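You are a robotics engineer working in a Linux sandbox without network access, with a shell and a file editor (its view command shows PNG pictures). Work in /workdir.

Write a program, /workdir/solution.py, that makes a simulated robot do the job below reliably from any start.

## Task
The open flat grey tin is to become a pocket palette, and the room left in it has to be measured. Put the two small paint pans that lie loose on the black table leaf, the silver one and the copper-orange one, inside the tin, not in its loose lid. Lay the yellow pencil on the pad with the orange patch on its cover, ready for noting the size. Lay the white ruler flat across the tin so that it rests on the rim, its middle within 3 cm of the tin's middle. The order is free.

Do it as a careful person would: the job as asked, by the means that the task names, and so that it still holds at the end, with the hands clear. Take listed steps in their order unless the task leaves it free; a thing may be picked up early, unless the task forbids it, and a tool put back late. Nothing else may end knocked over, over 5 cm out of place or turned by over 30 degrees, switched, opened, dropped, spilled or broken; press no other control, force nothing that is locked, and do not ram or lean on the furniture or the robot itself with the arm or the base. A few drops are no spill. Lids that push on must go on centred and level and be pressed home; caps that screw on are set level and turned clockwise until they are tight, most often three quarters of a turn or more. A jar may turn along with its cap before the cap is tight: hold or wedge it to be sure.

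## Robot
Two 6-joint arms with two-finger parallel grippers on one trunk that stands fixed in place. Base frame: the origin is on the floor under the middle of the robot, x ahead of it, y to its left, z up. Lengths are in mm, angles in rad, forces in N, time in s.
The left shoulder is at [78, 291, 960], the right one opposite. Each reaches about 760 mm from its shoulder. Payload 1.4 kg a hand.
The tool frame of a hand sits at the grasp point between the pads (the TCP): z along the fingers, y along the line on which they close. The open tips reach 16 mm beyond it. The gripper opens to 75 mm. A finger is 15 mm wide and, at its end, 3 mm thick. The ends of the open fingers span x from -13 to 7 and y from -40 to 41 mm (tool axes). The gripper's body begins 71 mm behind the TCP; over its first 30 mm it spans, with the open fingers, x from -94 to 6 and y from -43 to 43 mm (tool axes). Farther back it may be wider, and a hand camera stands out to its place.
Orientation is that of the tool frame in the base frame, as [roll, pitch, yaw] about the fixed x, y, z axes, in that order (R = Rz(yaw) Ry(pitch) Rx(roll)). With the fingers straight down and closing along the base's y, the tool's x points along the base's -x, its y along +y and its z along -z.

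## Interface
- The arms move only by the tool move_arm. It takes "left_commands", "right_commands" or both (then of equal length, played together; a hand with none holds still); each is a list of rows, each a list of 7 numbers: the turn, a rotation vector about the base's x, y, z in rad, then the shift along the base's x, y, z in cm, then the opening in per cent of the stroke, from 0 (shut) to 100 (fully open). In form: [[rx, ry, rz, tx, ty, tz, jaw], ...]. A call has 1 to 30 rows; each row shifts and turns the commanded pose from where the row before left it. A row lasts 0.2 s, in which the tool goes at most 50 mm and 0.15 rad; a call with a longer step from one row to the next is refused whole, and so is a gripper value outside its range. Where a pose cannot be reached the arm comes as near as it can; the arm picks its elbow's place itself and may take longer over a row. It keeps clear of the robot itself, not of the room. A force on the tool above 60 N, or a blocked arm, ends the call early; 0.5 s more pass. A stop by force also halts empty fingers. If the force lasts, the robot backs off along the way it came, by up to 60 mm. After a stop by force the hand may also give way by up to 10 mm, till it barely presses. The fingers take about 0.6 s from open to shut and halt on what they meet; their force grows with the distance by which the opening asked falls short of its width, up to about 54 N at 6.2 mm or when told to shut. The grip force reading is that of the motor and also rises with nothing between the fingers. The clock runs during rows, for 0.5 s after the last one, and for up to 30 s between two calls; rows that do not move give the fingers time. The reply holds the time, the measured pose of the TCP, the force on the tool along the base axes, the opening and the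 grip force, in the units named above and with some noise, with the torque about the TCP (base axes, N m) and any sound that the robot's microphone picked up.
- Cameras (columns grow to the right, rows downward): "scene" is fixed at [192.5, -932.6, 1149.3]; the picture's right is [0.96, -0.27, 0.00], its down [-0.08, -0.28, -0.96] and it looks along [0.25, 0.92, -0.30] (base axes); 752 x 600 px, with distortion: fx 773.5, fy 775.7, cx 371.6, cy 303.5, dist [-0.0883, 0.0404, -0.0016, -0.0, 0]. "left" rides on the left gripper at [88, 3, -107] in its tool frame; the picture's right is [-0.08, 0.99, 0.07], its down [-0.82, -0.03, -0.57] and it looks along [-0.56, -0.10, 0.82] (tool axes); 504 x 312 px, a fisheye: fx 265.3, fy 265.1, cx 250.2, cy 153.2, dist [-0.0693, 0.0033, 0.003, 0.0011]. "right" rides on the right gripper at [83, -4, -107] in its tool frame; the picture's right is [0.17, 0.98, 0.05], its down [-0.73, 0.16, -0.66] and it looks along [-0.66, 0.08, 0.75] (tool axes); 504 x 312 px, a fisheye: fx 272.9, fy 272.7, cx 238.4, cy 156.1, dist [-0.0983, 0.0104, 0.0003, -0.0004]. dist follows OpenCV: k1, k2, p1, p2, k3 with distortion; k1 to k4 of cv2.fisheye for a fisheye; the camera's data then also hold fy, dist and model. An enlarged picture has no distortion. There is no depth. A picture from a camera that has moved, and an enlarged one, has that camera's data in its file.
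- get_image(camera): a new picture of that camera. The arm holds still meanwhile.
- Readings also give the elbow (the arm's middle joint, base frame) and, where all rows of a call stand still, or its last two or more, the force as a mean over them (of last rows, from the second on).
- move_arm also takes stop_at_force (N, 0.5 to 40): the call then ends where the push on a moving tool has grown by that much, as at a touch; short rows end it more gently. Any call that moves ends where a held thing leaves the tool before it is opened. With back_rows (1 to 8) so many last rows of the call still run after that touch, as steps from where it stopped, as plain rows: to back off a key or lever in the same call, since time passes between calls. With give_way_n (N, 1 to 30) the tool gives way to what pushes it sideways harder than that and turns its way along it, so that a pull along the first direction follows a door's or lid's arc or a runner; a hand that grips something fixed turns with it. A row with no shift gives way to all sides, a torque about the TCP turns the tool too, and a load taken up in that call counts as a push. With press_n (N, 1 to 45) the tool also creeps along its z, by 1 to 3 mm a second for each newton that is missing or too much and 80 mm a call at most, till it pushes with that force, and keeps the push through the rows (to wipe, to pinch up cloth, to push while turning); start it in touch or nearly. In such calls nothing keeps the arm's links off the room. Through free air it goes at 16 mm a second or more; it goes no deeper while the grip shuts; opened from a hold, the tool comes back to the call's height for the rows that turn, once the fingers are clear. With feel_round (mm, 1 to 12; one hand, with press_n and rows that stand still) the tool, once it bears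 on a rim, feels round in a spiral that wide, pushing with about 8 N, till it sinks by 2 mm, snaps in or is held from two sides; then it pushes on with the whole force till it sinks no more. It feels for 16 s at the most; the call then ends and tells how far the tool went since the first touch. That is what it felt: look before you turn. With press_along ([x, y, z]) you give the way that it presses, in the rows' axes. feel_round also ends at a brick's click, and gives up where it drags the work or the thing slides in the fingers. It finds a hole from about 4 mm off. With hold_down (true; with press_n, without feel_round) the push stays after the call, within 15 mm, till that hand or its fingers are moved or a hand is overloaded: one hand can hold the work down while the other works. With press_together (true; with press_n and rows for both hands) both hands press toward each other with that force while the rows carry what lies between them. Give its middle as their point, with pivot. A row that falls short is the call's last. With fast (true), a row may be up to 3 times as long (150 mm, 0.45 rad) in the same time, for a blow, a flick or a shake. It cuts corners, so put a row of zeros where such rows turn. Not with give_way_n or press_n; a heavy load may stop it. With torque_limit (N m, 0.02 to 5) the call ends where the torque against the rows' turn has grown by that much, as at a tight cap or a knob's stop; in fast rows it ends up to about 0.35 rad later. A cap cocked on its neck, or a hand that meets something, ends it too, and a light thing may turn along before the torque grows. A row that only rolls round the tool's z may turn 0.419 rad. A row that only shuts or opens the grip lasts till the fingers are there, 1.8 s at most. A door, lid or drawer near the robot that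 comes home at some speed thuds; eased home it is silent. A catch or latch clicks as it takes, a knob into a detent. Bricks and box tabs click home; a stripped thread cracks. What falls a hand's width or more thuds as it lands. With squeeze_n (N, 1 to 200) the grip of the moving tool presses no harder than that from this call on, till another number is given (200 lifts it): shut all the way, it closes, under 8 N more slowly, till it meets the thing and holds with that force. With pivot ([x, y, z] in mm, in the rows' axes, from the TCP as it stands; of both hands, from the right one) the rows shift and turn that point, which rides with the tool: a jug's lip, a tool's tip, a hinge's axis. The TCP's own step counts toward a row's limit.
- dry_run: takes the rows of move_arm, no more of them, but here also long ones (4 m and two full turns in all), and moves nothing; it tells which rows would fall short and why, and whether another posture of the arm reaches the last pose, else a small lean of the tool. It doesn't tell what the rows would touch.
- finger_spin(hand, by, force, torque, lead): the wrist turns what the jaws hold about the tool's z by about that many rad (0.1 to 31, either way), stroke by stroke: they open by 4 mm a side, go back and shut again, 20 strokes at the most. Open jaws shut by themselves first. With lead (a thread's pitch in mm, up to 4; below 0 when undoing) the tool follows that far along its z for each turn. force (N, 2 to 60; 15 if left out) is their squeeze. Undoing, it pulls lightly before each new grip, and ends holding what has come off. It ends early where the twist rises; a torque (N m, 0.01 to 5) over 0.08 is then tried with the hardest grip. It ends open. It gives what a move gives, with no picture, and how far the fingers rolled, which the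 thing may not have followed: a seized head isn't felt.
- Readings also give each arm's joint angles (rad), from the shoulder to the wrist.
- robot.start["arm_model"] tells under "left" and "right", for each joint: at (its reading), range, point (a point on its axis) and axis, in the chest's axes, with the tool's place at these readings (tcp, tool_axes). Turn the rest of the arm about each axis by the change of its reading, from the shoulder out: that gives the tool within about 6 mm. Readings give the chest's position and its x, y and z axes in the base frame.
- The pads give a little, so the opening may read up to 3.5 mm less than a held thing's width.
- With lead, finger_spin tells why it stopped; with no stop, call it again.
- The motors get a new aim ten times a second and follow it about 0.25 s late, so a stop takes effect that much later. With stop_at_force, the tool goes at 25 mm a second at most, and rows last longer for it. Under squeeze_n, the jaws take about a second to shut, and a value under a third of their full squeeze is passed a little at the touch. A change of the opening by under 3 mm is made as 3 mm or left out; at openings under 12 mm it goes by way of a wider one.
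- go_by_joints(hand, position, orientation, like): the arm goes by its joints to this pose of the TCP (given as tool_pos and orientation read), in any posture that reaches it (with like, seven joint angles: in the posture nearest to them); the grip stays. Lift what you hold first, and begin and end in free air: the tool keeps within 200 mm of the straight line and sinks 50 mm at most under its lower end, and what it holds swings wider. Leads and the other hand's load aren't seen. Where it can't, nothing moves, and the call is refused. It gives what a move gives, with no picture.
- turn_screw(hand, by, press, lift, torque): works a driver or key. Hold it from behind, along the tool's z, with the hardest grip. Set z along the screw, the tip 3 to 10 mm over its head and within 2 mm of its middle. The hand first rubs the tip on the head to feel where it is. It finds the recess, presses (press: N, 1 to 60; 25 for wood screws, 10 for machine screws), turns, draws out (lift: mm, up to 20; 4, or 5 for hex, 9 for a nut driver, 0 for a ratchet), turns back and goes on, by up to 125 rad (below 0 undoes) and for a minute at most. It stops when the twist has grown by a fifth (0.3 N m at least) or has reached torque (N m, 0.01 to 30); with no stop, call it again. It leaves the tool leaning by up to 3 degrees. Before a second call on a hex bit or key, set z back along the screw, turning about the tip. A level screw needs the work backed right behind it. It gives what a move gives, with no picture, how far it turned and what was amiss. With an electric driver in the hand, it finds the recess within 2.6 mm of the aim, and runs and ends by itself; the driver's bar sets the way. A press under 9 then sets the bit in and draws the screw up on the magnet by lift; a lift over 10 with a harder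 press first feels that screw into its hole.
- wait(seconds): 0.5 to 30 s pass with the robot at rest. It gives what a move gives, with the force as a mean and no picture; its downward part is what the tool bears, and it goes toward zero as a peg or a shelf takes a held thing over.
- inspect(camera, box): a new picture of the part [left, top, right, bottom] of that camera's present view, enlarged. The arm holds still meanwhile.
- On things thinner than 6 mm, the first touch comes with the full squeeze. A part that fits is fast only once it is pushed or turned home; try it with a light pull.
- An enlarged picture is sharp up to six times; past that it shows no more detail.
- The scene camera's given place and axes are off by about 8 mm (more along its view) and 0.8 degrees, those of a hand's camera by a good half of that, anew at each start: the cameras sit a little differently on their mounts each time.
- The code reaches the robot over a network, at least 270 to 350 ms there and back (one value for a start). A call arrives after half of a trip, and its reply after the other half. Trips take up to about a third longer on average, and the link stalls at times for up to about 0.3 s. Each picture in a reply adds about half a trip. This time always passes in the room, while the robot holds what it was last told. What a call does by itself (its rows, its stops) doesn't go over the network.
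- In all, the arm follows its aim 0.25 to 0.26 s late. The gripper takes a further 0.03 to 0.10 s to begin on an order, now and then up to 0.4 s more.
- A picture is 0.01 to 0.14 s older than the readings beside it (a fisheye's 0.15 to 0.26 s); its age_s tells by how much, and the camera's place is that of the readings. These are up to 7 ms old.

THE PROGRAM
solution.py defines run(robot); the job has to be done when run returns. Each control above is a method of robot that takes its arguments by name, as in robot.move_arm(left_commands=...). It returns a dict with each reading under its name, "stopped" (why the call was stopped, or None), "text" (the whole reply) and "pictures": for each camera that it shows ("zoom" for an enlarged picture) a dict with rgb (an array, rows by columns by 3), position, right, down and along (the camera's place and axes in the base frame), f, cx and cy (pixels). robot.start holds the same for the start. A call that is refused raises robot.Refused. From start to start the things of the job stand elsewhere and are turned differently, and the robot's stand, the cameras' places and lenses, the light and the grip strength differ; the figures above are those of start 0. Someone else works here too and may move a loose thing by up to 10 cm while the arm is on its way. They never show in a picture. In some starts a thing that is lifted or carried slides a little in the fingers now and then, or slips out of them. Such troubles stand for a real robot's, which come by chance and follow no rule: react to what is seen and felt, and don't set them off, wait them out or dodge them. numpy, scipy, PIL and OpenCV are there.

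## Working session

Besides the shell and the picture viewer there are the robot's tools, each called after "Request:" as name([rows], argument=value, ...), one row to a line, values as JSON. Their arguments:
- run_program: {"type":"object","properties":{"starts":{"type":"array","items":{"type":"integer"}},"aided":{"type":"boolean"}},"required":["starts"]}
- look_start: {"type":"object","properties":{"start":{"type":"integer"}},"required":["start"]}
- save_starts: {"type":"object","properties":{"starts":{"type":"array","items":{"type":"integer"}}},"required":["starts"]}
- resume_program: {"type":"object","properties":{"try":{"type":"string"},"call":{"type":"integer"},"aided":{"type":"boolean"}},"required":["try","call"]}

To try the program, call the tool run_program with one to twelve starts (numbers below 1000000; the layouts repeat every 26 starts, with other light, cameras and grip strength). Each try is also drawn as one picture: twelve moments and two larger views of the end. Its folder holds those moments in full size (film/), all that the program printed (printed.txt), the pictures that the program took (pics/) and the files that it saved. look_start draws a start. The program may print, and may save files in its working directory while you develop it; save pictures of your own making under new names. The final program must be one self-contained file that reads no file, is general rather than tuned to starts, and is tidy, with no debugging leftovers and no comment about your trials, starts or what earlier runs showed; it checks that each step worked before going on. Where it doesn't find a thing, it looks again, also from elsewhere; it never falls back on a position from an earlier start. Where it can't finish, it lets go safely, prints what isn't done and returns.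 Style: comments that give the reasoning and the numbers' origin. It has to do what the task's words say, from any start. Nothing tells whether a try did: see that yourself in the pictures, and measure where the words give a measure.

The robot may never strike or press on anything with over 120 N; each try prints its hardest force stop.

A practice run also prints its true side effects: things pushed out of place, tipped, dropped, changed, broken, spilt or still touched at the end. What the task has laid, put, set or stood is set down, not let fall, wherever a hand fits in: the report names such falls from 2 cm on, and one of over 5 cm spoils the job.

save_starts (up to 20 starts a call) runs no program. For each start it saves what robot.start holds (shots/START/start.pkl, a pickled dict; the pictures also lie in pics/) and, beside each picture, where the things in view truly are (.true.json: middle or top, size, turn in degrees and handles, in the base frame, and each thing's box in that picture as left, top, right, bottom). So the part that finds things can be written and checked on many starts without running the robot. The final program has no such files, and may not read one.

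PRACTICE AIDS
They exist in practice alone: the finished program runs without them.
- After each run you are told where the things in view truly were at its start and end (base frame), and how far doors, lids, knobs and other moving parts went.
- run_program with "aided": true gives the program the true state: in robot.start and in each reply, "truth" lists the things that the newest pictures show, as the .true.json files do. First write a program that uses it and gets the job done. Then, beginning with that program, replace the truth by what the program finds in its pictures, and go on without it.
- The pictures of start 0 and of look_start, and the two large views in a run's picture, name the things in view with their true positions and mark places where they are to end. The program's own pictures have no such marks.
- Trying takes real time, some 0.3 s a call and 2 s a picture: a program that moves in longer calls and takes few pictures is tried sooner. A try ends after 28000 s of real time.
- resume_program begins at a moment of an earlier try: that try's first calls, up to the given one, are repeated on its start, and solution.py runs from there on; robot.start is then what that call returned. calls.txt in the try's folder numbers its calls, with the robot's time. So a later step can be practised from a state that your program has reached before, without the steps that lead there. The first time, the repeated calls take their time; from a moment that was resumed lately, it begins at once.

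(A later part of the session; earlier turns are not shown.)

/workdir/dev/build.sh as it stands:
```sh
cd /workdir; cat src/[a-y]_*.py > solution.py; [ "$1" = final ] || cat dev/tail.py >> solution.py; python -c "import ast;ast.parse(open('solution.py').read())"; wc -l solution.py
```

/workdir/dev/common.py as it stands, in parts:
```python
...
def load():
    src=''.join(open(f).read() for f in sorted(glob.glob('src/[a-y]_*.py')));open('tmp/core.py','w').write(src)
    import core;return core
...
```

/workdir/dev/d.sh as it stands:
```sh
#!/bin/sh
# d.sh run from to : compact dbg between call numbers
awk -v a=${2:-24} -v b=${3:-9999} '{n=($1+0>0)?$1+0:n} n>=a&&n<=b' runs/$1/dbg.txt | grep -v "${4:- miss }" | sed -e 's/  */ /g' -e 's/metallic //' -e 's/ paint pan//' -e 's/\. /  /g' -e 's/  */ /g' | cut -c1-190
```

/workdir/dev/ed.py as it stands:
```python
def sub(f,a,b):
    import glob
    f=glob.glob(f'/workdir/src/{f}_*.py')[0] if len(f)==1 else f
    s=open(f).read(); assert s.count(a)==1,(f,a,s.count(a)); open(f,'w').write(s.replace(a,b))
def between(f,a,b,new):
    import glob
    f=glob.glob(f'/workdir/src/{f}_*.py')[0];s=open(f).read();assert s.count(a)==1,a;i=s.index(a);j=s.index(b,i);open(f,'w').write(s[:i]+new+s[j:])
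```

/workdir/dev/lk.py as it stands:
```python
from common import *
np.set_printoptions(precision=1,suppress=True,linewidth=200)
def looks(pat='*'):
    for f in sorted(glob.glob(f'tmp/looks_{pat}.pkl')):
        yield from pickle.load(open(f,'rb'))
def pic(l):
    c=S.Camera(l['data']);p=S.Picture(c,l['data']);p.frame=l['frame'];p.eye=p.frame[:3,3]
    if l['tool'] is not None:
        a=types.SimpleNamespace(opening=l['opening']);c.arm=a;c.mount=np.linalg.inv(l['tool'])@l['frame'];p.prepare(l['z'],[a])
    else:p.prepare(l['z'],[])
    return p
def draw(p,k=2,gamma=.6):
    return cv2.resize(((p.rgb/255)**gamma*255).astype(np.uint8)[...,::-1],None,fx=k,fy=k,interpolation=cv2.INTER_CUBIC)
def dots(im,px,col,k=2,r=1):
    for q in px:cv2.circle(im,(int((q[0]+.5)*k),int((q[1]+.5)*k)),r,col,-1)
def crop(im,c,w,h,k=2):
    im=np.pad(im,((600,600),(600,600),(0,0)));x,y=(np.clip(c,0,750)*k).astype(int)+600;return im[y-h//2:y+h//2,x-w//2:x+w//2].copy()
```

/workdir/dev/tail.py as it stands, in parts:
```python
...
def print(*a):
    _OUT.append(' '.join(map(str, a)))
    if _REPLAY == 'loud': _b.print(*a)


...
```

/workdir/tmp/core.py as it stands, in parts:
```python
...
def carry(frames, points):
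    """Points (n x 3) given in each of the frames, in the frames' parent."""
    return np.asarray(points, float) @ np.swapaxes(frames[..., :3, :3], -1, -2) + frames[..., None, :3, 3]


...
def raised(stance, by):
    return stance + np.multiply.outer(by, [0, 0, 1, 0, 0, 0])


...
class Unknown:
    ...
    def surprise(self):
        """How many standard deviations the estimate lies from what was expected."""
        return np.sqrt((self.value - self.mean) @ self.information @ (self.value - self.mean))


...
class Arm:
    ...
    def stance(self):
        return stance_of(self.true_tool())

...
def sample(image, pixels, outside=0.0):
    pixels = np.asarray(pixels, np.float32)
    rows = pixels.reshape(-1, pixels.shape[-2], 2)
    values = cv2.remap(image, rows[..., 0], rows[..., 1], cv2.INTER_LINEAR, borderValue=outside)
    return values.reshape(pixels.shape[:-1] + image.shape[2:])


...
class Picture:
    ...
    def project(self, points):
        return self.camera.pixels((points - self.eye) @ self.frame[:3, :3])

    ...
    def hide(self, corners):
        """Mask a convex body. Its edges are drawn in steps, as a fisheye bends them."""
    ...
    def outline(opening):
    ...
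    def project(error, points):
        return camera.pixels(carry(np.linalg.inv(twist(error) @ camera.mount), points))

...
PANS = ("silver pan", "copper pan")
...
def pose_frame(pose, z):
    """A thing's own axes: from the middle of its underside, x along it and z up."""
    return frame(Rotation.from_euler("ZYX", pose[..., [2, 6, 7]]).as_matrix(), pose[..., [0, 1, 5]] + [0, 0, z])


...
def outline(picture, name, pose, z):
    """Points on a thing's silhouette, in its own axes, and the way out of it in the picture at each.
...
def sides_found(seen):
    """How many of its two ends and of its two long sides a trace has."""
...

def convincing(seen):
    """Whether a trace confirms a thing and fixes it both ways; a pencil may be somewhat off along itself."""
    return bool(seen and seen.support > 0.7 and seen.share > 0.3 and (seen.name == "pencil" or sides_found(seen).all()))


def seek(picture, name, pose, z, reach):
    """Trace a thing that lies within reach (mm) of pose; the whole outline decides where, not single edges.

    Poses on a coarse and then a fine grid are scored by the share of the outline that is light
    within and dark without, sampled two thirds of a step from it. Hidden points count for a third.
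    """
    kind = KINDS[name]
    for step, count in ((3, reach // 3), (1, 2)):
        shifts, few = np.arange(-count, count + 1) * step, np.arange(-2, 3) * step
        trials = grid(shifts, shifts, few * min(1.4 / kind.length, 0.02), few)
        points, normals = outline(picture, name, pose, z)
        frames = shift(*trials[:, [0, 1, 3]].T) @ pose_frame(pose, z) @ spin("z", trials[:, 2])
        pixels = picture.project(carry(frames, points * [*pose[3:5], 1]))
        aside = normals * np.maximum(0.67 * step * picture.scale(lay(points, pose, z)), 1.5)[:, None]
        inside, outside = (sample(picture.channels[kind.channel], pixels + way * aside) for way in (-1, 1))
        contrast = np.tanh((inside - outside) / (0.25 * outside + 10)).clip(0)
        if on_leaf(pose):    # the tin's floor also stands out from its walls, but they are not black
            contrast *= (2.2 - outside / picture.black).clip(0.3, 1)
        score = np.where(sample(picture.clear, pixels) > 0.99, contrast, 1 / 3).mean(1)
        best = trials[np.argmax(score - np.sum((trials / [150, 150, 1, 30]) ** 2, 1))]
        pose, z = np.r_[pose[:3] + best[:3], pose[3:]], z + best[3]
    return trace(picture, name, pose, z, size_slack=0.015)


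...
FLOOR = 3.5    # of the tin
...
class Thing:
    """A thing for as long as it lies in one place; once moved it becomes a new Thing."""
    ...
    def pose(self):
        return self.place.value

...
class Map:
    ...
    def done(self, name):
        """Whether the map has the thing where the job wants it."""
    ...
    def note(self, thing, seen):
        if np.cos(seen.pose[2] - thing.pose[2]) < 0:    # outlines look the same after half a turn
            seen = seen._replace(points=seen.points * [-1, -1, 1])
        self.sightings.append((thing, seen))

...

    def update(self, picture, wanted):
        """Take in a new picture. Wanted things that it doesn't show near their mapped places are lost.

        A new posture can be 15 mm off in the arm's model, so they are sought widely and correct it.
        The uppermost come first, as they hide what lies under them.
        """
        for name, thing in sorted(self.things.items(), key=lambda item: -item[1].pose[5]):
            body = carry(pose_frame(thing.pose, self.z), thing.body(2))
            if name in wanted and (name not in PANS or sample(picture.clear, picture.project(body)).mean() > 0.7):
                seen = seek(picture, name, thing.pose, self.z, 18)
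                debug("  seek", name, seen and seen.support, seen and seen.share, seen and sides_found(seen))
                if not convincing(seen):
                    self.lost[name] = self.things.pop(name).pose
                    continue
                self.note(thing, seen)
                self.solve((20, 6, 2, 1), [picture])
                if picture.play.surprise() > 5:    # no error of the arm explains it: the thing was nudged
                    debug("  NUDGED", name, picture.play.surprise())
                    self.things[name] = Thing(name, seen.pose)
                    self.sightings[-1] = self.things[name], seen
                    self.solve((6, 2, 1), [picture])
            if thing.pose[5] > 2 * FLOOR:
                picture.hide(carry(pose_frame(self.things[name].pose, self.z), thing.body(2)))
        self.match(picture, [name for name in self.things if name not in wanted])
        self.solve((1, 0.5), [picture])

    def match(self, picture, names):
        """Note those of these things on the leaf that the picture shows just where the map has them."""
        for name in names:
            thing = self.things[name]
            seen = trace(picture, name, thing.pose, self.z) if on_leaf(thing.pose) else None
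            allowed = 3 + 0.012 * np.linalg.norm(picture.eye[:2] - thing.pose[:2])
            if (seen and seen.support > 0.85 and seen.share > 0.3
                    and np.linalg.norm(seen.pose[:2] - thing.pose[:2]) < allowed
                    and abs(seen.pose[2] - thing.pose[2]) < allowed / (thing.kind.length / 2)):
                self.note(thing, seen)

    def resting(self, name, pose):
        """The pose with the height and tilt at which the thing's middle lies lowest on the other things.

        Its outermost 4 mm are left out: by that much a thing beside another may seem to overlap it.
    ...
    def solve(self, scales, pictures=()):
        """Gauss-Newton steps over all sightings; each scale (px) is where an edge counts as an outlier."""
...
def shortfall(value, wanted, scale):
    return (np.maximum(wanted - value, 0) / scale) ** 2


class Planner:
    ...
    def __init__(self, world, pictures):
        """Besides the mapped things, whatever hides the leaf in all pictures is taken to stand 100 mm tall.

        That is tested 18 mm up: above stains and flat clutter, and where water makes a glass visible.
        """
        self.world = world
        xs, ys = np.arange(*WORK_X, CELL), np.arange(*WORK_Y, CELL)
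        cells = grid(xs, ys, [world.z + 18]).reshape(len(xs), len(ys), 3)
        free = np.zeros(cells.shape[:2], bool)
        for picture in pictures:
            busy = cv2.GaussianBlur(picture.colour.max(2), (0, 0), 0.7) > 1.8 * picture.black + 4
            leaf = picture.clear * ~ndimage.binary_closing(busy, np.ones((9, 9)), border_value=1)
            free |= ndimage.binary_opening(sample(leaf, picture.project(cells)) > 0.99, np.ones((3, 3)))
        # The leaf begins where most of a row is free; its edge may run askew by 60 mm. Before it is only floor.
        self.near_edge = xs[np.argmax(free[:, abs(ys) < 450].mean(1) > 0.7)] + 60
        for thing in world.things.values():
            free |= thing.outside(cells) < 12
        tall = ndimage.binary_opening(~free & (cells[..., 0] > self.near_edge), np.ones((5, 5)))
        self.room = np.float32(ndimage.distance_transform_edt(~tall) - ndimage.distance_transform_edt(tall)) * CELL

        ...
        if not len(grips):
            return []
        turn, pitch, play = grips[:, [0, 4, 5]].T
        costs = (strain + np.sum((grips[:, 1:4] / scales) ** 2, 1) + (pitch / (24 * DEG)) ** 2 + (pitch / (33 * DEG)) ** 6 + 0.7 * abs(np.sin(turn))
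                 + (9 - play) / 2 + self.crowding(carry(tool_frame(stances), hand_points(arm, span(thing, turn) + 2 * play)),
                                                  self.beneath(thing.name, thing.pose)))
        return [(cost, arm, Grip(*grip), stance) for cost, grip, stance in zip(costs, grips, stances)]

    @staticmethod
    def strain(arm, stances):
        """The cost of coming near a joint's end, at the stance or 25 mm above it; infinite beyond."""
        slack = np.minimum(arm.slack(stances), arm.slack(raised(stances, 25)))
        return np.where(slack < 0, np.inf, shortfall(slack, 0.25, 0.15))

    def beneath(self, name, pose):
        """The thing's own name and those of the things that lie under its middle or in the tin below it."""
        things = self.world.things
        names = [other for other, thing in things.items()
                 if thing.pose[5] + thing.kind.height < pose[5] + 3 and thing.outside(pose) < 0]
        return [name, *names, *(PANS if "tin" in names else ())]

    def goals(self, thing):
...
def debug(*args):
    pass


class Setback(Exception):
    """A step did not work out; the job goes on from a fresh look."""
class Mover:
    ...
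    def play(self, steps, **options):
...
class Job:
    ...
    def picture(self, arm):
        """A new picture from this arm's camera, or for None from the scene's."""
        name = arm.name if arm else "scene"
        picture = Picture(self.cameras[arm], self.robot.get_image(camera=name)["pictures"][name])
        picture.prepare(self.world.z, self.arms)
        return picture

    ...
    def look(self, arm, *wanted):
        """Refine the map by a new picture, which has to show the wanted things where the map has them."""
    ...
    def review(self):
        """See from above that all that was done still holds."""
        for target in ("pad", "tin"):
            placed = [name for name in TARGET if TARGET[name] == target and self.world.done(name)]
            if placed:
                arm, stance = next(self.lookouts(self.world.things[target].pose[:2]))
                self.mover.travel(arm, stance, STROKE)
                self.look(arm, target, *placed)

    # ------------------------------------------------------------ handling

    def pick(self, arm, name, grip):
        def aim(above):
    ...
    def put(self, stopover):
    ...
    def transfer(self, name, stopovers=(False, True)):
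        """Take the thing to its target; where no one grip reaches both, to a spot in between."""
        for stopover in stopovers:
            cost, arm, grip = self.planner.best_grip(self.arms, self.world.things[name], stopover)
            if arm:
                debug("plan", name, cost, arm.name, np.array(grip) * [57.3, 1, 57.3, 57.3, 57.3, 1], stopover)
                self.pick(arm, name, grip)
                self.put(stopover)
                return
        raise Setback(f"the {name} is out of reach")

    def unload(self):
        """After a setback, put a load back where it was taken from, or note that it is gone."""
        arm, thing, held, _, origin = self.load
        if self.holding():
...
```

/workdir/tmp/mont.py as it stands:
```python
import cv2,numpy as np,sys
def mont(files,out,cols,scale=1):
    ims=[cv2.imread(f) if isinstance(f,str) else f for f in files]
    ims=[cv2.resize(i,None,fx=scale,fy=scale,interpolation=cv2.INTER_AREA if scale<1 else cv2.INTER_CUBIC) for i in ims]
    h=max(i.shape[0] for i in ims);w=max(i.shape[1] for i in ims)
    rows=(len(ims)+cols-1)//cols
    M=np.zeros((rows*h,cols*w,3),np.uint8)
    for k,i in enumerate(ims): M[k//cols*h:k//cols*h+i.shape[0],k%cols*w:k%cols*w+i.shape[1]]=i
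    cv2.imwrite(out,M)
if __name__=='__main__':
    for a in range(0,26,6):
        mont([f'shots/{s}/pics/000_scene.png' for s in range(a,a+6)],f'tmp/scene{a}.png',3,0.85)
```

View /workdir/tmp/h.png

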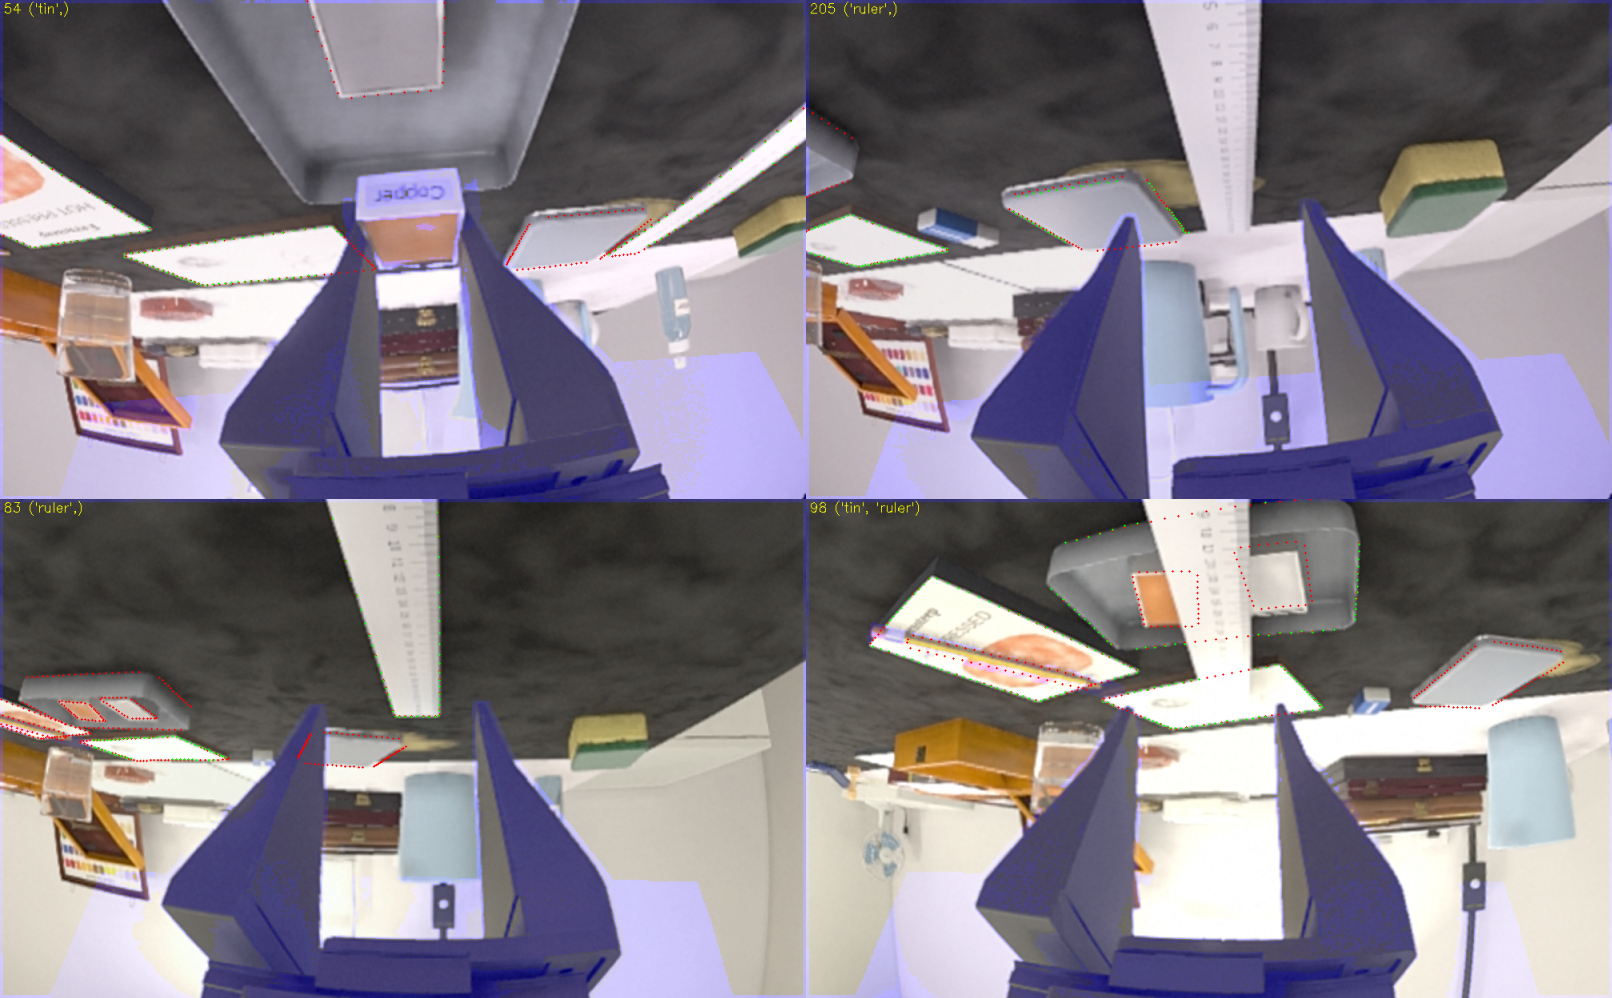

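```bash
cd /workdir && cat > tmp/e.py <<'E'
import sys;sys.path.insert(0,'dev')
from ed import *
between('b','def convincing(seen):','def seek(','''def convincing(seen):
    """Whether a trace confirms a thing. A slender one, moved along itself, still keeps much of its outline."""
    return bool(seen and seen.support > (0.85 if seen.name in ("pencil", "ruler") else 0.7) and seen.share > 0.3)


''')
between('c','    def update(self, picture, wanted):','    def match(','''    def update(self, picture, wanted):
        """Take in a new picture. Wanted things that it doesn't show near their mapped places are lost.

        The uppermost come first, as they hide what lies under them.
        """
        for name, thing in sorted(self.things.items(), key=lambda item: -item[1].pose[5]):
            body = carry(pose_frame(thing.pose, self.z), thing.body(2))
            covered = name in PANS and sample(picture.clear, picture.project(body)).mean() < 0.7
            if name in wanted and not covered and not self.confirm(picture, thing):
                self.lose(name)
            elif thing.pose[5] > 2 * FLOOR:
                picture.hide(carry(pose_frame(self.things[name].pose, self.z), thing.body(2)))
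        self.match(picture, [name for name in self.things if name not in wanted])
        self.solve((1, 0.5), [picture])

    def confirm(self, picture, thing):
        """A new posture can be 15 mm off in the arm's model, so the thing is sought widely and corrects it."""
        seen = seek(picture, thing.name, thing.pose, self.z, 18)
        debug("  seek", thing.name, seen and seen.support, seen and seen.share, seen and sides_found(seen))
        if not convincing(seen):
            return False
        self.note(thing, seen)
        self.solve((20, 6, 2, 1), [picture])
        if picture.play.surprise() < 5:
            return True
        debug("  NUDGED", thing.name, picture.play.surprise())
        # No error of the arm explains it: the thing was nudged, and has to be measured both ways anew.
        self.things[thing.name] = Thing(thing.name, seen.pose)
        self.sightings[-1] = self.things[thing.name], seen
        self.solve((6, 2, 1), [picture])
        return self.measured(thing.name)

    def measured(self, name):
        """Whether a picture has shown both an end and a side of the thing where it lies now."""
        return any(thing is self.things[name] and sides_found(seen).all() for thing, seen in self.sightings)

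    def lose(self, name):
        self.lost[name] = self.things.pop(name).pose

''')
sub('e','''                self.look(arm, target, *placed)
''','''                self.look(arm, target, *placed)
        if self.world.done("ruler") and not self.world.measured("ruler"):
            self.world.lose("ruler")
            raise Setback("neither end of the ruler showed")
''')
sub('d','''    @staticmethod
    def strain(arm, stances):
        """The cost of coming near a joint's end, at the stance or 25 mm above it; infinite beyond."""
        slack = np.minimum(arm.slack(stances), arm.slack(raised(stances, 25)))
        return np.where(slack < 0, np.inf, shortfall(slack, 0.25, 0.15))
''','''    def strain(self, arm, stances):
        """The cost of coming near a joint's end, at the stance or 25 mm above it, or of repeating a failure."""
        slack = np.minimum(arm.slack(stances), arm.slack(raised(stances, 25)))
        cost = np.where(slack < 0, np.inf, shortfall(slack, 0.25, 0.15))
        for failed in self.failures:
            cost += 4 * np.exp(-np.sum(((stances - failed) / [20, 20, np.inf, 0.3, 0.2, 0.15]) ** 2, 1))
        return cost
''')
sub('d','''        self.world = world
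        xs, ys''','''        self.world = world
        self.failures = []    # stances at which a step went wrong
        xs, ys''')
sub('e','''                self.pick(arm, name, grip)
                self.put(stopover)
                return
''','''                try:
                    self.pick(arm, name, grip)
                    self.put(stopover)
                    return
                except Setback:
                    self.planner.failures.append(arm.stance())
                    raise
''')
E
python tmp/e.py && sh dev/build.sh
```

```text
1576 solution.py
```

Request:
run_program(starts=[2,0,4,5,6,7,8,10], aided=true)

```text
start 2: the program ran to its end; ended at 256 s after 107 calls; force stops 0; side effects: none; picture: runs/013_start2/film.png
truly, at the start (base frame, mm): metallic silver paint pan middle [520.0, -4.0, 787.0], turned -126.0 degrees; grey flat tin top [638.0, 136.0, 784.0], turned -89.0 degrees; metallic copper paint pan middle [554.0, 280.0, 787.0], turned -38.0 degrees; pencil middle [678.0, -210.0, 785.0], turned 31.0 degrees; hot pressed pocket pad middle [649.0, -48.0, 787.0]; white ruler middle [768.0, 333.0, 783.0], turned -2.0 degrees; grey flat tin middle [638.0, 136.0, 790.0], turned -89.0 degrees
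truly, at the end (base frame, mm): metallic silver paint pan middle [610.0, 135.0, 791.0], turned -89.0 degrees; grey flat tin top [638.0, 136.0, 784.0], turned -89.0 degrees; metallic copper paint pan middle [664.0, 138.0, 791.0], turned -89.0 degrees; pencil middle [636.0, -50.0, 796.0], turned 15.0 degrees; hot pressed pocket pad middle [650.0, -47.0, 787.0]; white ruler middle [640.0, 136.0, 800.0], turned -70.0 degrees; grey flat tin middle [638.0, 136.0, 790.0], turned -89.0 degrees
truly, parts that move: snap hook gate turns from 0 (shut) to 28 (open) degrees: -0 at the start, -0 to -0 on the way, -0 at the end; lid stay turns from 0 (shut) to 145 (open) degrees: 145 at the start, 145 to 145 on the way, 145 at the end; lid stay turns from 0 (shut) to 145 (open) degrees: 145 at the start, 145 to 145 on the way, 145 at the end; lid stay turns from 0 (shut) to 145 (open) degrees: 145 at the start, 145 to 145 on the way, 145 at the end; mister pump button slides from 0 (shut) to 6 (open) mm: -0 at the start, -0 to -0 on the way, -0 at the end
NOT DONE [] | calls 107 cpu 25

start 0: the program ran to its end; ended at 255 s after 114 calls; force stops 0; side effects: none; picture: runs/013_start0/film.png
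truly, at the start (base frame, mm): metallic silver paint pan middle [357.0, 134.0, 786.0], turned -174.0 degrees; grey flat tin top [479.0, 79.0, 783.0], turned 29.0 degrees; metallic copper paint pan middle [376.0, -38.0, 786.0], turned 85.0 degrees; pencil middle [533.0, -350.0, 784.0], turned 56.0 degrees; hot pressed pocket pad middle [396.0, -134.0, 786.0]; white ruler middle [399.0, 206.0, 782.0], turned 1.0 degrees; grey flat tin middle [479.0, 79.0, 789.0], turned 29.0 degrees; grey flat tin lid middle [654.0, 143.0, 784.0], turned -109.0 degrees; sponge middle [605.0, 358.0, 795.0]; water glass middle [612.0, -217.0, 826.0], turned -101.0 degrees; pencil drawing block middle [632.0, -68.0, 784.0], turned -85.0 degrees
truly, at the end (base frame, mm): metallic silver paint pan middle [468.0, 97.0, 790.0], turned -61.0 degrees; grey flat tin top [479.0, 79.0, 783.0], turned 29.0 degrees; metallic copper paint pan middle [489.0, 53.0, 790.0], turned 119.0 degrees; pencil middle [390.0, -129.0, 795.0], turned -12.0 degrees; hot pressed pocket pad middle [396.0, -131.0, 786.0]; white ruler middle [476.0, 78.0, 799.0], turned 59.0 degrees; grey flat tin middle [479.0, 79.0, 789.0], turned 29.0 degrees; sponge middle [605.0, 358.0, 795.0]; water glass middle [612.0, -217.0, 826.0], turned -101.0 degrees; wooden sketch box middle [685.0, -423.0, 804.0], turned -89.0 degrees
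truly, parts that move: lid stay turns from 0 (shut) to 145 (open) degrees: 145 at the start, 145 to 145 on the way, 145 at the end; lid stay turns from 0 (shut) to 145 (open) degrees: 145 at the start, 145 to 145 on the way, 145 at the end; lid stay turns from 0 (shut) to 145 (open) degrees: 145 at the start, 145 to 145 on the way, 145 at the end; first elastic loop slides from 0 (shut) to 5 (open) mm: -0 at the start, -0 to -0 on the way, -0 at the end
silver pan? | NOT DONE [] | calls 114 cpu 28

start 4: the program ran to its end; ended at 269 s after 114 calls; force stops 0; side effects: none; picture: runs/013_start4/film.png
truly, at the start (base frame, mm): metallic silver paint pan middle [344.0, -194.0, 777.0], turned 124.0 degrees; grey flat tin top [488.0, 13.0, 774.0], turned -98.0 degrees; metallic copper paint pan middle [395.0, -82.0, 777.0], turned -107.0 degrees; pencil middle [419.0, -424.0, 775.0], turned -75.0 degrees; hot pressed pocket pad middle [507.0, -228.0, 777.0]; white ruler middle [465.0, 147.0, 773.0], turned 1.0 degrees; grey flat tin middle [488.0, 13.0, 780.0], turned -98.0 degrees; water glass middle [654.0, -326.0, 817.0], turned -131.0 degrees; pencil drawing block middle [649.0, -134.0, 775.0], turned -90.0 degrees
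truly, at the end (base frame, mm): metallic silver paint pan middle [465.0, 17.0, 781.0], turned 173.0 degrees; grey flat tin top [487.0, 13.0, 774.0], turned -98.0 degrees; metallic copper paint pan middle [514.0, 9.0, 781.0], turned -172.0 degrees; pencil middle [502.0, -232.0, 786.0], turned 48.0 degrees; hot pressed pocket pad middle [507.0, -228.0, 777.0]; white ruler middle [489.0, 13.0, 790.0], turned 72.0 degrees; grey flat tin middle [487.0, 13.0, 780.0], turned -98.0 degrees; water glass middle [654.0, -326.0, 817.0], turned -131.0 degrees; wooden sketch box middle [674.0, -492.0, 795.0], turned -94.0 degrees; sponge middle [683.0, 286.0, 786.0]
truly, parts that move: lid stay turns from 0 (shut) to 145 (open) degrees: 145 at the start, 145 to 145 on the way, 145 at the end; lid stay turns from 0 (shut) to 145 (open) degrees: 145 at the start, 145 to 145 on the way, 145 at the end; lid stay turns from 0 (shut) to 145 (open) degrees: 145 at the start, 145 to 145 on the way, 145 at the end; second elastic loop slides from 0 (shut) to 5 (open) mm: -0 at the start, -0 to -0 on the way, -0 at the end; third elastic loop slides from 0 (shut) to 5 (open) mm: -0 at the start, -0 to -0 on the way, -0 at the end; first elastic loop slides from 0 (shut) to 5 (open) mm: -0 at the start, -0 to -0 on the way, -0 at the end
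silver pan? | NOT DONE [] | calls 114 cpu 26

start 5: the program ran to its end; ended at 257 s after 113 calls; force stops 0; side effects: none; picture: runs/013_start5/film.png
truly, at the start (base frame, mm): metallic silver paint pan middle [395.0, 55.0, 783.0], turned 167.0 degrees; grey flat tin top [513.0, 168.0, 780.0], turned -146.0 degrees; metallic copper paint pan middle [378.0, 203.0, 783.0], turned -23.0 degrees; pencil middle [391.0, -320.0, 781.0], turned -69.0 degrees; hot pressed pocket pad middle [408.0, -84.0, 783.0]; white ruler middle [489.0, 404.0, 778.0], turned -15.0 degrees; grey flat tin middle [513.0, 168.0, 785.0], turned -146.0 degrees; grey flat tin lid middle [704.0, 227.0, 781.0], turned -124.0 degrees; eraser middle [697.0, 132.0, 783.0], turned -24.0 degrees; water glass middle [625.0, -154.0, 823.0], turned -106.0 degrees; sponge middle [684.0, 403.0, 792.0]; pencil drawing block middle [679.0, -1.0, 781.0], turned -86.0 degrees
truly, at the end (base frame, mm): metallic silver paint pan middle [504.0, 183.0, 787.0], turned -57.0 degrees; grey flat tin top [514.0, 165.0, 780.0], turned -146.0 degrees; metallic copper paint pan middle [532.0, 142.0, 787.0], turned -57.0 degrees; pencil middle [406.0, -79.0, 792.0], turned -57.0 degrees; hot pressed pocket pad middle [408.0, -84.0, 783.0]; white ruler middle [515.0, 165.0, 795.0], turned 54.0 degrees; grey flat tin middle [514.0, 165.0, 785.0], turned -146.0 degrees; sponge middle [684.0, 403.0, 792.0]; water glass middle [625.0, -154.0, 823.0], turned -106.0 degrees
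truly, parts that move: lid stay turns from 0 (shut) to 145 (open) degrees: 145 at the start, 145 to 145 on the way, 145 at the end; lid stay turns from 0 (shut) to 145 (open) degrees: 145 at the start, 145 to 145 on the way, 145 at the end; lid stay turns from 0 (shut) to 145 (open) degrees: 145 at the start, 145 to 145 on the way, 145 at the end; lower elastic cord slides from 0 (shut) to 3 (open) mm: -0 at the start, -0 to -0 on the way, -0 at the end; fifth elastic loop slides from 0 (shut) to 5 (open) mm: -0 at the start, -0 to -0 on the way, -0 at the end
copper pan? | NOT DONE [] | calls 113 cpu 25

start 6: the program ran to its end; ended at 272 s after 113 calls; force stops 0; side effects: none; picture: runs/013_start6/film.png
truly, at the start (base frame, mm): metallic silver paint pan middle [515.0, 10.0, 788.0], turned 61.0 degrees; grey flat tin top [648.0, 38.0, 785.0], turned -78.0 degrees; metallic copper paint pan middle [515.0, 150.0, 788.0], turned -34.0 degrees; pencil middle [584.0, -313.0, 786.0], turned -18.0 degrees; hot pressed pocket pad middle [519.0, -156.0, 788.0]; white ruler middle [678.0, 303.0, 784.0], turned -14.0 degrees; grey flat tin middle [648.0, 38.0, 791.0], turned -78.0 degrees
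truly, at the end (base frame, mm): metallic silver paint pan middle [628.0, 33.0, 792.0], turned 28.0 degrees; grey flat tin top [649.0, 37.0, 785.0], turned -78.0 degrees; metallic copper paint pan middle [677.0, 45.0, 792.0], turned -122.0 degrees; pencil middle [515.0, -151.0, 797.0], turned -47.0 degrees; hot pressed pocket pad middle [518.0, -157.0, 788.0]; white ruler middle [649.0, 42.0, 801.0], turned -38.0 degrees; grey flat tin middle [649.0, 37.0, 791.0], turned -78.0 degrees
truly, parts that move: lid stay turns from 0 (shut) to 145 (open) degrees: 145 at the start, 145 to 145 on the way, 145 at the end; lid stay turns from 0 (shut) to 145 (open) degrees: 145 at the start, 145 to 145 on the way, 145 at the end; lid stay turns from 0 (shut) to 145 (open) degrees: 145 at the start, 145 to 145 on the way, 145 at the end
silver pan? | NOT DONE [] | calls 113 cpu 31

start 7: the program ran to its end; ended at 269 s after 115 calls; force stops 0; side effects: none; picture: runs/013_start7/film.png
truly, at the start (base frame, mm): metallic silver paint pan middle [313.0, -123.0, 777.0], turned 79.0 degrees; grey flat tin top [473.0, 72.0, 774.0], turned -97.0 degrees; metallic copper paint pan middle [298.0, 41.0, 777.0], turned 175.0 degrees; pencil middle [383.0, -315.0, 775.0], turned 4.0 degrees; hot pressed pocket pad middle [420.0, -212.0, 777.0]; white ruler middle [536.0, 256.0, 772.0], turned 6.0 degrees; grey flat tin middle [473.0, 72.0, 779.0], turned -97.0 degrees; water glass middle [630.0, -253.0, 817.0], turned -141.0 degrees; sponge middle [595.0, 327.0, 786.0]; pencil drawing block middle [612.0, -96.0, 775.0], turned -86.0 degrees; grey flat tin lid middle [651.0, 127.0, 775.0], turned -92.0 degrees; eraser middle [627.0, 33.0, 777.0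], turned -37.0 degrees; lid stay middle [719.0, -376.0, 845.0], turned to 145.0 degrees (shut 0.0, open 145.0); wooden sketch box middle [660.0, -453.0, 794.0], turned -90.0 degrees
truly, at the end (base frame, mm): metallic silver paint pan middle [447.0, 82.0, 781.0], turned -5.0 degrees; grey flat tin top [474.0, 79.0, 774.0], turned -95.0 degrees; metallic copper paint pan middle [492.0, 76.0, 781.0], turned -95.0 degrees; pencil middle [410.0, -212.0, 786.0], turned 1.0 degrees; hot pressed pocket pad middle [420.0, -212.0, 777.0]; white ruler middle [471.0, 80.0, 789.0], turned -86.0 degrees; grey flat tin middle [474.0, 79.0, 779.0], turned -95.0 degrees; sponge middle [595.0, 327.0, 786.0]; water glass middle [630.0, -253.0, 817.0], turned -141.0 degrees; wooden sketch box middle [660.0, -453.0, 794.0], turned -90.0 degrees; lid stay middle [719.0, -376.0, 845.0], turned to 145.0 degrees (shut 0.0, open 145.0)
truly, parts that move: lid stay turns from 0 (shut) to 145 (open) degrees: 145 at the start, 145 to 145 on the way, 145 at the end; lid stay turns from 0 (shut) to 145 (open) degrees: 145 at the start, 145 to 145 on the way, 145 at the end; lid stay turns from 0 (shut) to 145 (open) degrees: 145 at the start, 145 to 145 on the way, 145 at the end; mister pump button slides from 0 (shut) to 6 (open) mm: -0 at the start, -0 to -0 on the way, -0 at the end
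silver pan? | NOT DONE [] | calls 115 cpu 26

start 8: the program ran to its end; ended at 239 s after 103 calls; force stops 0; side effects: none; picture: runs/013_start8/film.png
truly, at the start (base frame, mm): metallic silver paint pan middle [465.0, 113.0, 779.0], turned -71.0 degrees; grey flat tin top [505.0, -5.0, 776.0], turned -97.0 degrees; metallic copper paint pan middle [368.0, -44.0, 779.0], turned 18.0 degrees; pencil middle [384.0, -298.0, 777.0], turned -177.0 degrees; hot pressed pocket pad middle [457.0, -177.0, 779.0]; white ruler middle [602.0, 195.0, 775.0], turned -12.0 degrees; grey flat tin middle [505.0, -5.0, 782.0], turned -97.0 degrees; eraser middle [663.0, -8.0, 779.0], turned -14.0 degrees; pencil drawing block middle [643.0, -142.0, 777.0], turned -92.0 degrees; grey flat tin lid middle [706.0, 72.0, 777.0], turned -126.0 degrees; sponge middle [720.0, 258.0, 789.0]; water glass middle [675.0, -317.0, 819.0], turned -85.0 degrees
truly, at the end (base frame, mm): metallic silver paint pan middle [475.0, -1.0, 783.0], turned -23.0 degrees; grey flat tin top [504.0, -5.0, 776.0], turned -97.0 degrees; metallic copper paint pan middle [522.0, -9.0, 783.0], turned 67.0 degrees; pencil middle [461.0, -178.0, 789.0], turned 178.0 degrees; hot pressed pocket pad middle [457.0, -177.0, 779.0]; white ruler middle [506.0, -6.0, 792.0], turned -68.0 degrees; grey flat tin middle [504.0, -5.0, 782.0], turned -97.0 degrees; wooden sketch box middle [652.0, -502.0, 797.0], turned -96.0 degrees; water glass middle [675.0, -317.0, 819.0], turned -85.0 degrees; lid stay middle [719.0, -431.0, 847.0], turned to 145.0 degrees (shut 0.0, open 145.0)
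truly, parts that move: lid stay turns from 0 (shut) to 145 (open) degrees: 145 at the start, 145 to 145 on the way, 145 at the end; lid stay turns from 0 (shut) to 145 (open) degrees: 145 at the start, 145 to 145 on the way, 145 at the end; lid stay turns from 0 (shut) to 145 (open) degrees: 145 at the start, 145 to 145 on the way, 145 at the end; mister pump button slides from 0 (shut) to 6 (open) mm: -0 at the start, -0 to -0 on the way, -0 at the end
NOT DONE [] | calls 103 cpu 24

start 10: the program ran to its end; ended at 254 s after 117 calls; force stops 0; side effects: none; picture: runs/013_start10/film.png
truly, at the start (base frame, mm): metallic silver paint pan middle [483.0, 118.0, 790.0], turned -168.0 degrees; grey flat tin top [640.0, 160.0, 787.0], turned 124.0 degrees; metallic copper paint pan middle [592.0, 14.0, 790.0], turned 23.0 degrees; pencil middle [670.0, -260.0, 788.0], turned 132.0 degrees; hot pressed pocket pad middle [639.0, -86.0, 790.0]; white ruler middle [661.0, 289.0, 786.0], turned 11.0 degrees; grey flat tin middle [640.0, 160.0, 793.0], turned 124.0 degrees
truly, at the end (base frame, mm): metallic silver paint pan middle [619.0, 148.0, 794.0], turned -131.0 degrees; grey flat tin top [640.0, 160.0, 787.0], turned 124.0 degrees; metallic copper paint pan middle [663.0, 175.0, 794.0], turned 49.0 degrees; pencil middle [633.0, -86.0, 799.0], turned 179.0 degrees; hot pressed pocket pad middle [639.0, -85.0, 790.0]; white ruler middle [631.0, 165.0, 803.0], turned -64.0 degrees; grey flat tin middle [640.0, 160.0, 793.0], turned 124.0 degrees
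truly, parts that move: mister pump button slides from 0 (shut) to 6 (open) mm: -0 at the start, -0 to -0 on the way, -0 at the end; lid stay turns from 0 (shut) to 145 (open) degrees: 145 at the start, 145 to 145 on the way, 145 at the end; lid stay turns from 0 (shut) to 145 (open) degrees: 145 at the start, 145 to 145 on the way, 145 at the end; first elastic loop slides from 0 (shut) to 5 (open) mm: -0 at the start, -0 to -0 on the way, -0 at the end; lid stay turns from 0 (shut) to 145 (open) degrees: 145 at the start, 145 to 145 on the way, 145 at the end
fingers missed the ruler | NOT DONE [] | calls 117 cpu 21
```

```bash
cd /workdir && cat > dev/sb.sh <<'E'
#!/bin/sh
# context of the setbacks in runs
for r in "$@"; do echo "== $r"; dev/d.sh $(basename $r) | grep -B${B:-4} -A${A:-0} "SETBACK\|NUDGED\|CRASH\|TEXT\|REFUSED\|SEATED" | cut -c1-130 | head -${N:-40}; done
E
chmod +x dev/sb.sh; dev/sb.sh runs/013_start{0,4,5,6,7}; B=10 A=16 dev/sb.sh runs/013_start10
```

```text
== runs/013_start0
26 TRUE silver [ 357 134 786 -174 0.] -> [ 372 51 786 -173 0.]
27 TRUE silver [ 372 51 786 -173 0.] -> [ 374 45 786 -173 0.]
27 seek silver pan None None None
27 look left z781.4 play 0.4 3
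SETBACK the silver pan did not show where expected
== runs/013_start4
24 plan silver pan 0.92 right [ 0 0 0 0 15 9.] False
26 TRUE silver [ 344 -194 777 124 0.] -> [ 366 -267 777 123 0.]
27 seek silver pan None None None
27 look right z773.4 play 0.5 3
SETBACK the silver pan did not show where expected
== runs/013_start5
46 look left z780.5 play 0.5 3 copper pan[376.1 200.4 67 99.6 100.6 0 -0 0 ]
47 TRUE copper [378 203 783 -23 0.] -> [406 282 783 -23 0.]
48 seek copper pan None None None
48 look left z780.6 play 0.2 1
SETBACK the copper pan did not show where expected
== runs/013_start6
24 plan silver pan 8.29 left [180 0 0 0 38 9.] False
26 TRUE silver [515 10 788 61 0.] -> [521 88 788 60 0.]
27 seek silver pan None None None
27 look left z780.9 play 0.2 1
SETBACK the silver pan did not show where expected
== runs/013_start7
24 plan silver pan 0.83 left [180 0 0 0 8 9.] False
26 TRUE silver [ 313 -123 777 79 0.] -> [342 -45 777 74 0.]
27 seek silver pan None None None
27 look left z772.4 play 0.5 3
SETBACK the silver pan did not show where expected
== runs/013_start10
79 look right z792.5 play 0.8 3 pad[627.4 -84.2 178.6 101.5 101.9 -0 0 0 ] pencil[618.6 -84.5 178.2 98.2 99 11.5 -0 0 ]
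79 plan ruler 6.4 left [ 0 -15 0 0 30 9.] False
82 seek ruler 1.0 0.65 [1 2]
82 look left z793.0 play 1.9 2 ruler[647.1 286.9 11.2 99.4 100.6 -0 0 -0 ]
84 seek ruler 1.0 0.71 [1 2]
84 look left z793.6 play 1.9 2 ruler[647.1 286.8 11.2 99.5 100.5 -0 0 -0 ]
86 touch [ 0.1 -0 2.3 -0 -0 0.3] -0.99
87 TRUE white ruler [661 289 786 11 0.] -> [661 293 786 11 0.]
87 gripped 2.32 0.0
88 TRUE white ruler [661 293 786 11 0.] -> [664 278 786 12 0.]
SETBACK the fingers missed the ruler
89 plan ruler 8.51 left [ 0 0 0 0 38 9.] False
91 seek ruler 1.0 0.61 [1 2]
91 look left z793.5 play 4.7 1 ruler[647.5 286.5 11.2 99.5 100.5 -0 0 -0 ]
93 seek ruler 1.0 0.68 [1 2]
93 look left z793.5 play 3.6 1 ruler[648 286.3 11.2 99.5 100.6 -0 0 -0 ]
95 touch [-0.7 0.1 0.8 -0.1 0.1 -0.2] -3.26
96 touch [-0.8 0.4 -0.4 -0.2 0.1 -0.2] -1.18
97 TRUE white ruler [664 278 786 12 0.] -> [663 284 786 12 0.]
97 gripped -0.42 30.9
98 TRUE white ruler [663 284 786 12 0.] -> [661 284 811 12 1.]
101 look left z793.4 play 1.3 1
101 place 2.57 [616.4 167 827.5 -1.2 0 0.7]
102 TRUE white ruler [661 284 811 12 1.] -> [633 167 821 -64 1.]
103 seek tin 0.95 0.64 [2 2]
103 look left z793.2 play 1.3 2 tin[627.9 158.5 34 99.6 100.4 0 0 -0 ]
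103 place 2.68 [616.6 166.7 827.4 -1.2 0 0.7]
```

```bash
cd /workdir && cat > dev/touches.py <<'E'
import sys,re
for r in sys.argv[1:]:
    out=[];cur=[];name=''
    for l in open(r+'/dbg.txt'):
        w=l.replace('[',' ').replace(']',' ').split()
        if len(w)<2: continue
        if w[1]=='plan':name=w[2][:3]
        if w[1]=='miss' and w[-1]=='False':cur=[w[7]]
        if w[1]=='touch':cur.append(w[4])
        if w[1]=='gripped':out.append(name+' '+'>'.join(cur)+' w'+w[3])
        if w[1]=='set':out.append('set '+'>'.join(cur))
    print(r[5:],' | '.join(out))
E
python dev/touches.py runs/012_start[13] runs/013*; grep -h " seek " runs/012_start[13]/dbg.txt runs/013*/dbg.txt | sed 's/ pan//' | awk '$4!="None" && $4<0.95 {print $3,$4,$5}' | sort | tr '\n' ';'; echo; grep -h " look " runs/013*/dbg.txt | awk '{print int($6)}' | sort -n | uniq -c
```

```text
012_start1 sil 2.>1.3 w25.5 | set 1.9>1.8 | cop 1.7>1.8 w24.8 | set 1.8>1.9 | pen 2.>0.7>0.6 w6.3 | set 0.3>-0.4 | rul 1.9>1.9 w31.1 | set 1.2>0.8
012_start3 sil 0.8>0.2 w24.8 | set 3.6>3.4 | cop 2.3>0.3>0.1 w24.8 | set 2.3>1.9 | pen 2.8>2.6 w5.2 | set 2.6>1.2>1.1 | rul 0.5>0.2 w31.1 | set -0.1>-0.2
013_start0 sil 2.1>0.5>0.4 w25.2 | set 1.2>0.8 | cop 3.3>0.4>0.4 w25.2 | set 3.3>1.>0.8 | pen 2.>1.4 w5.9 | set 0.2>-1. | rul 0.9>0.1 w31.1 | set 1.8>-0.1>-0.2
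013_start10 sil 1.4>0.1>-0.1 w25.0 | set 2.2>1.9 | cop 2.9>2.4 w25.2 | set 2.9>2.6 | pen 3.1>2.8 w5.2 | set -0.5>-0.9 | rul 3.3>2.3 w0.0 | rul 4.>0.8>-0.4 w30.9 | set 1.3>-0.7>-0.6
013_start2 sil 3.3>2.>1.7 w25.1 | set 1.4>1.2 | cop 3.>1.2>1.2 w24.8 | set 1.3>1.1 | pen 1.5>1.1 w6.3 | set -0.4>-1.3 | rul 3.9>-0.4>-1.3 w31.0 | set 1.5>0.4
013_start4 sil 0.8>0.7 w25.2 | set 2.4>1.2>1.1 | cop 1.7>0.5>0.5 w24.8 | set 0.7>0.6 | pen 0.9>0.7 w6.0 | set 1.9>0.4>0.3 | rul 2.2>0.4>0.3 w31.2 | set 0.6>-0.9>-0.6
013_start5 sil 1.9>0.7>0.4 w25.2 | set 4.>3.9 | cop 0.9>1.1 w25.0 | set 1.2>1.3 | pen -0.2>-0.4 w6.5 | set 1.>0.2 | rul 1.>-0.1 w30.9 | set 0.2>-0.1
013_start6 sil 2.3>0.8>0.7 w24.8 | set 4.4>4.3 | cop 1.7>1.2 w24.8 | set 4.4>4.3 | pen 1.6>1.1 w6.4 | set 2.5>0.5>-0.2 | rul 2.5>1.>0.9 w31.1 | set -0.3>-0.6
013_start7 sil 3.3>1.2>0.9 w25.2 | set 1.5>0.9 | cop 1.1>1. w25.2 | set 2.>1.6 | pen 1.1>1. w6.8 | set 1.7>0.>-1.1 | rul 1.2>0.9 w30.8 | set 0.9>-0.1
013_start8 sil 1.3>1.1 w25.0 | set 1.3>1.2 | cop 0.9>0.5 w25.0 | set 1.3>0.9 | pen 0.6>0.5 w6.0 | set 1.1>0.3 | rul 1.2>0.8 w31.0 | set 0.8>-0.4
copper 0.94 0.94;pencil 0.93 0.9;tin 0.89 0.52;tin 0.89 0.76;tin 0.92 0.67;
    118 0
     69 1
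      5 2
      3 3
      1 4
```

```bash
cd /workdir && cat > dev/forces.py <<'E'
import sys,pickle,numpy as np
np.set_printoptions(precision=1,suppress=True,linewidth=200)
st,log=pickle.load(open('runs/'+sys.argv[1]+'/log.pkl','rb'));h=sys.argv[2]
for n in range(int(sys.argv[3]),int(sys.argv[4])+1):
    name,kw,r=log[n-1]
    if name=='move_arm':print(n,len(kw.get(h+'_commands',[])),np.array(r[h+'_tool_pos']),np.degrees(r[h+'_orientation']),np.array(r[h+'_wrist_force']),r[h+'_ft_torque'],r[h+'_grip_width'],r[h+'_grip_force'])
E
python dev/forces.py 013_start10 left 81 98; dev/d.sh 013_start10 81 88 xxx; python dev/show.py 013_start10:84,93 full
```

```text
81 22 [647.5 285.1 867. ] [-177.8   34.8 -165.2] [-3.9  0.3  0.9] [0.02, 0.06, -0.04] 50.2 0.1
83 7 [647.7 284.  840.8] [-177.7   35.  -165.3] [-0.5  0.8  0.8] [-0.01, 0.05, 0.0] 50.2 0.1
85 9 [647.1 283.  816.5] [-177.7   35.  -165.4] [-0.3 -0.2  1.4] [-0.05, 0.04, -0.02] 50.2 0.0
86 2 [647.1 283.1 815.5] [-177.7   35.  -165.4] [-0.9  0.1  1.2] [-0.06, 0.03, -0.03] 50.2 0.1
87 2 [648.8 283.4 816.1] [-177.6   35.2 -165.3] [-0.4 -0.2  1.9] [0.07, 0.11, -0.01] 0.0 31.6
88 2 [648.9 283.2 816.2] [-177.7   35.2 -165.4] [ 2.4 -0.3  1.7] [0.06, 0.04, 0.0] 50.2 0.2
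89 10 [650.1 284.2 867.5] [-178.    34.7 -165.4] [ 0.3  0.4 -2.1] [0.01, -0.06, 0.03] 49.9 0.1
90 11 [659.4 284.  868.7] [-177.2   42.7 -165. ] [0.5 0.6 1.9] [-0.03, 0.04, -0.05] 49.9 0.0
92 7 [657.9 280.7 841.6] [-176.8   42.7 -165.1] [0.2 0.4 1.3] [0.0, 0.07, 0.03] 49.9 0.0
94 9 [658.3 278.  819.2] [-176.9   42.5 -165.4] [0.  0.8 2.6] [0.03, 0.08, -0.05] 49.9 0.1
95 2 [657.5 278.2 815.8] [-177.1   42.3 -165.5] [-0.1  0.5  0.6] [-0.06, -0.01, 0.0] 49.9 0.1
96 2 [657.4 278.5 814.6] [-177.1   42.2 -165.6] [-0.8  0.2  2.3] [-0.05, 0.08, -0.03] 49.9 0.3
97 2 [657.5 278.3 814.6] [-177.    42.2 -165.5] [-0.6  0.5  1.1] [0.0, 0.06, -0.01] 30.9 26.3
98 8 [656.5 279.1 841.4] [-177.4   41.4 -165.7] [ 1.6  0.2 -3.4] [-0.01, -0.06, 0.02] 30.9 25.9
81 miss left 464.47 0.69 [-1.6 -1.2 1.9 -0 -0.1 -0.1] True
82 seek ruler 1.0 0.65 [1 2]
82 look left z793.0 play 1.9 2 ruler[647.1 286.9 11.2 99.4 100.6 -0 0 -0 ]
83 miss left 28.88 0.77 [-0.2 -0.3 2.8 0 -0.1 0.3] True
84 seek ruler 1.0 0.71 [1 2]
84 look left z793.6 play 1.9 2 ruler[647.1 286.8 11.2 99.5 100.5 -0 0 -0 ]
85 miss left 27.76 0.82 [ 0.1 -0.1 3.3 -0 -0 0.3] False
86 touch [ 0.1 -0 2.3 -0 -0 0.3] -0.99
87 TRUE white ruler [661 289 786 11 0.] -> [661 293 786 11 0.]
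87 gripped 2.32 0.0
88 TRUE white ruler [661 293 786 11 0.] -> [664 278 786 12 0.]
```

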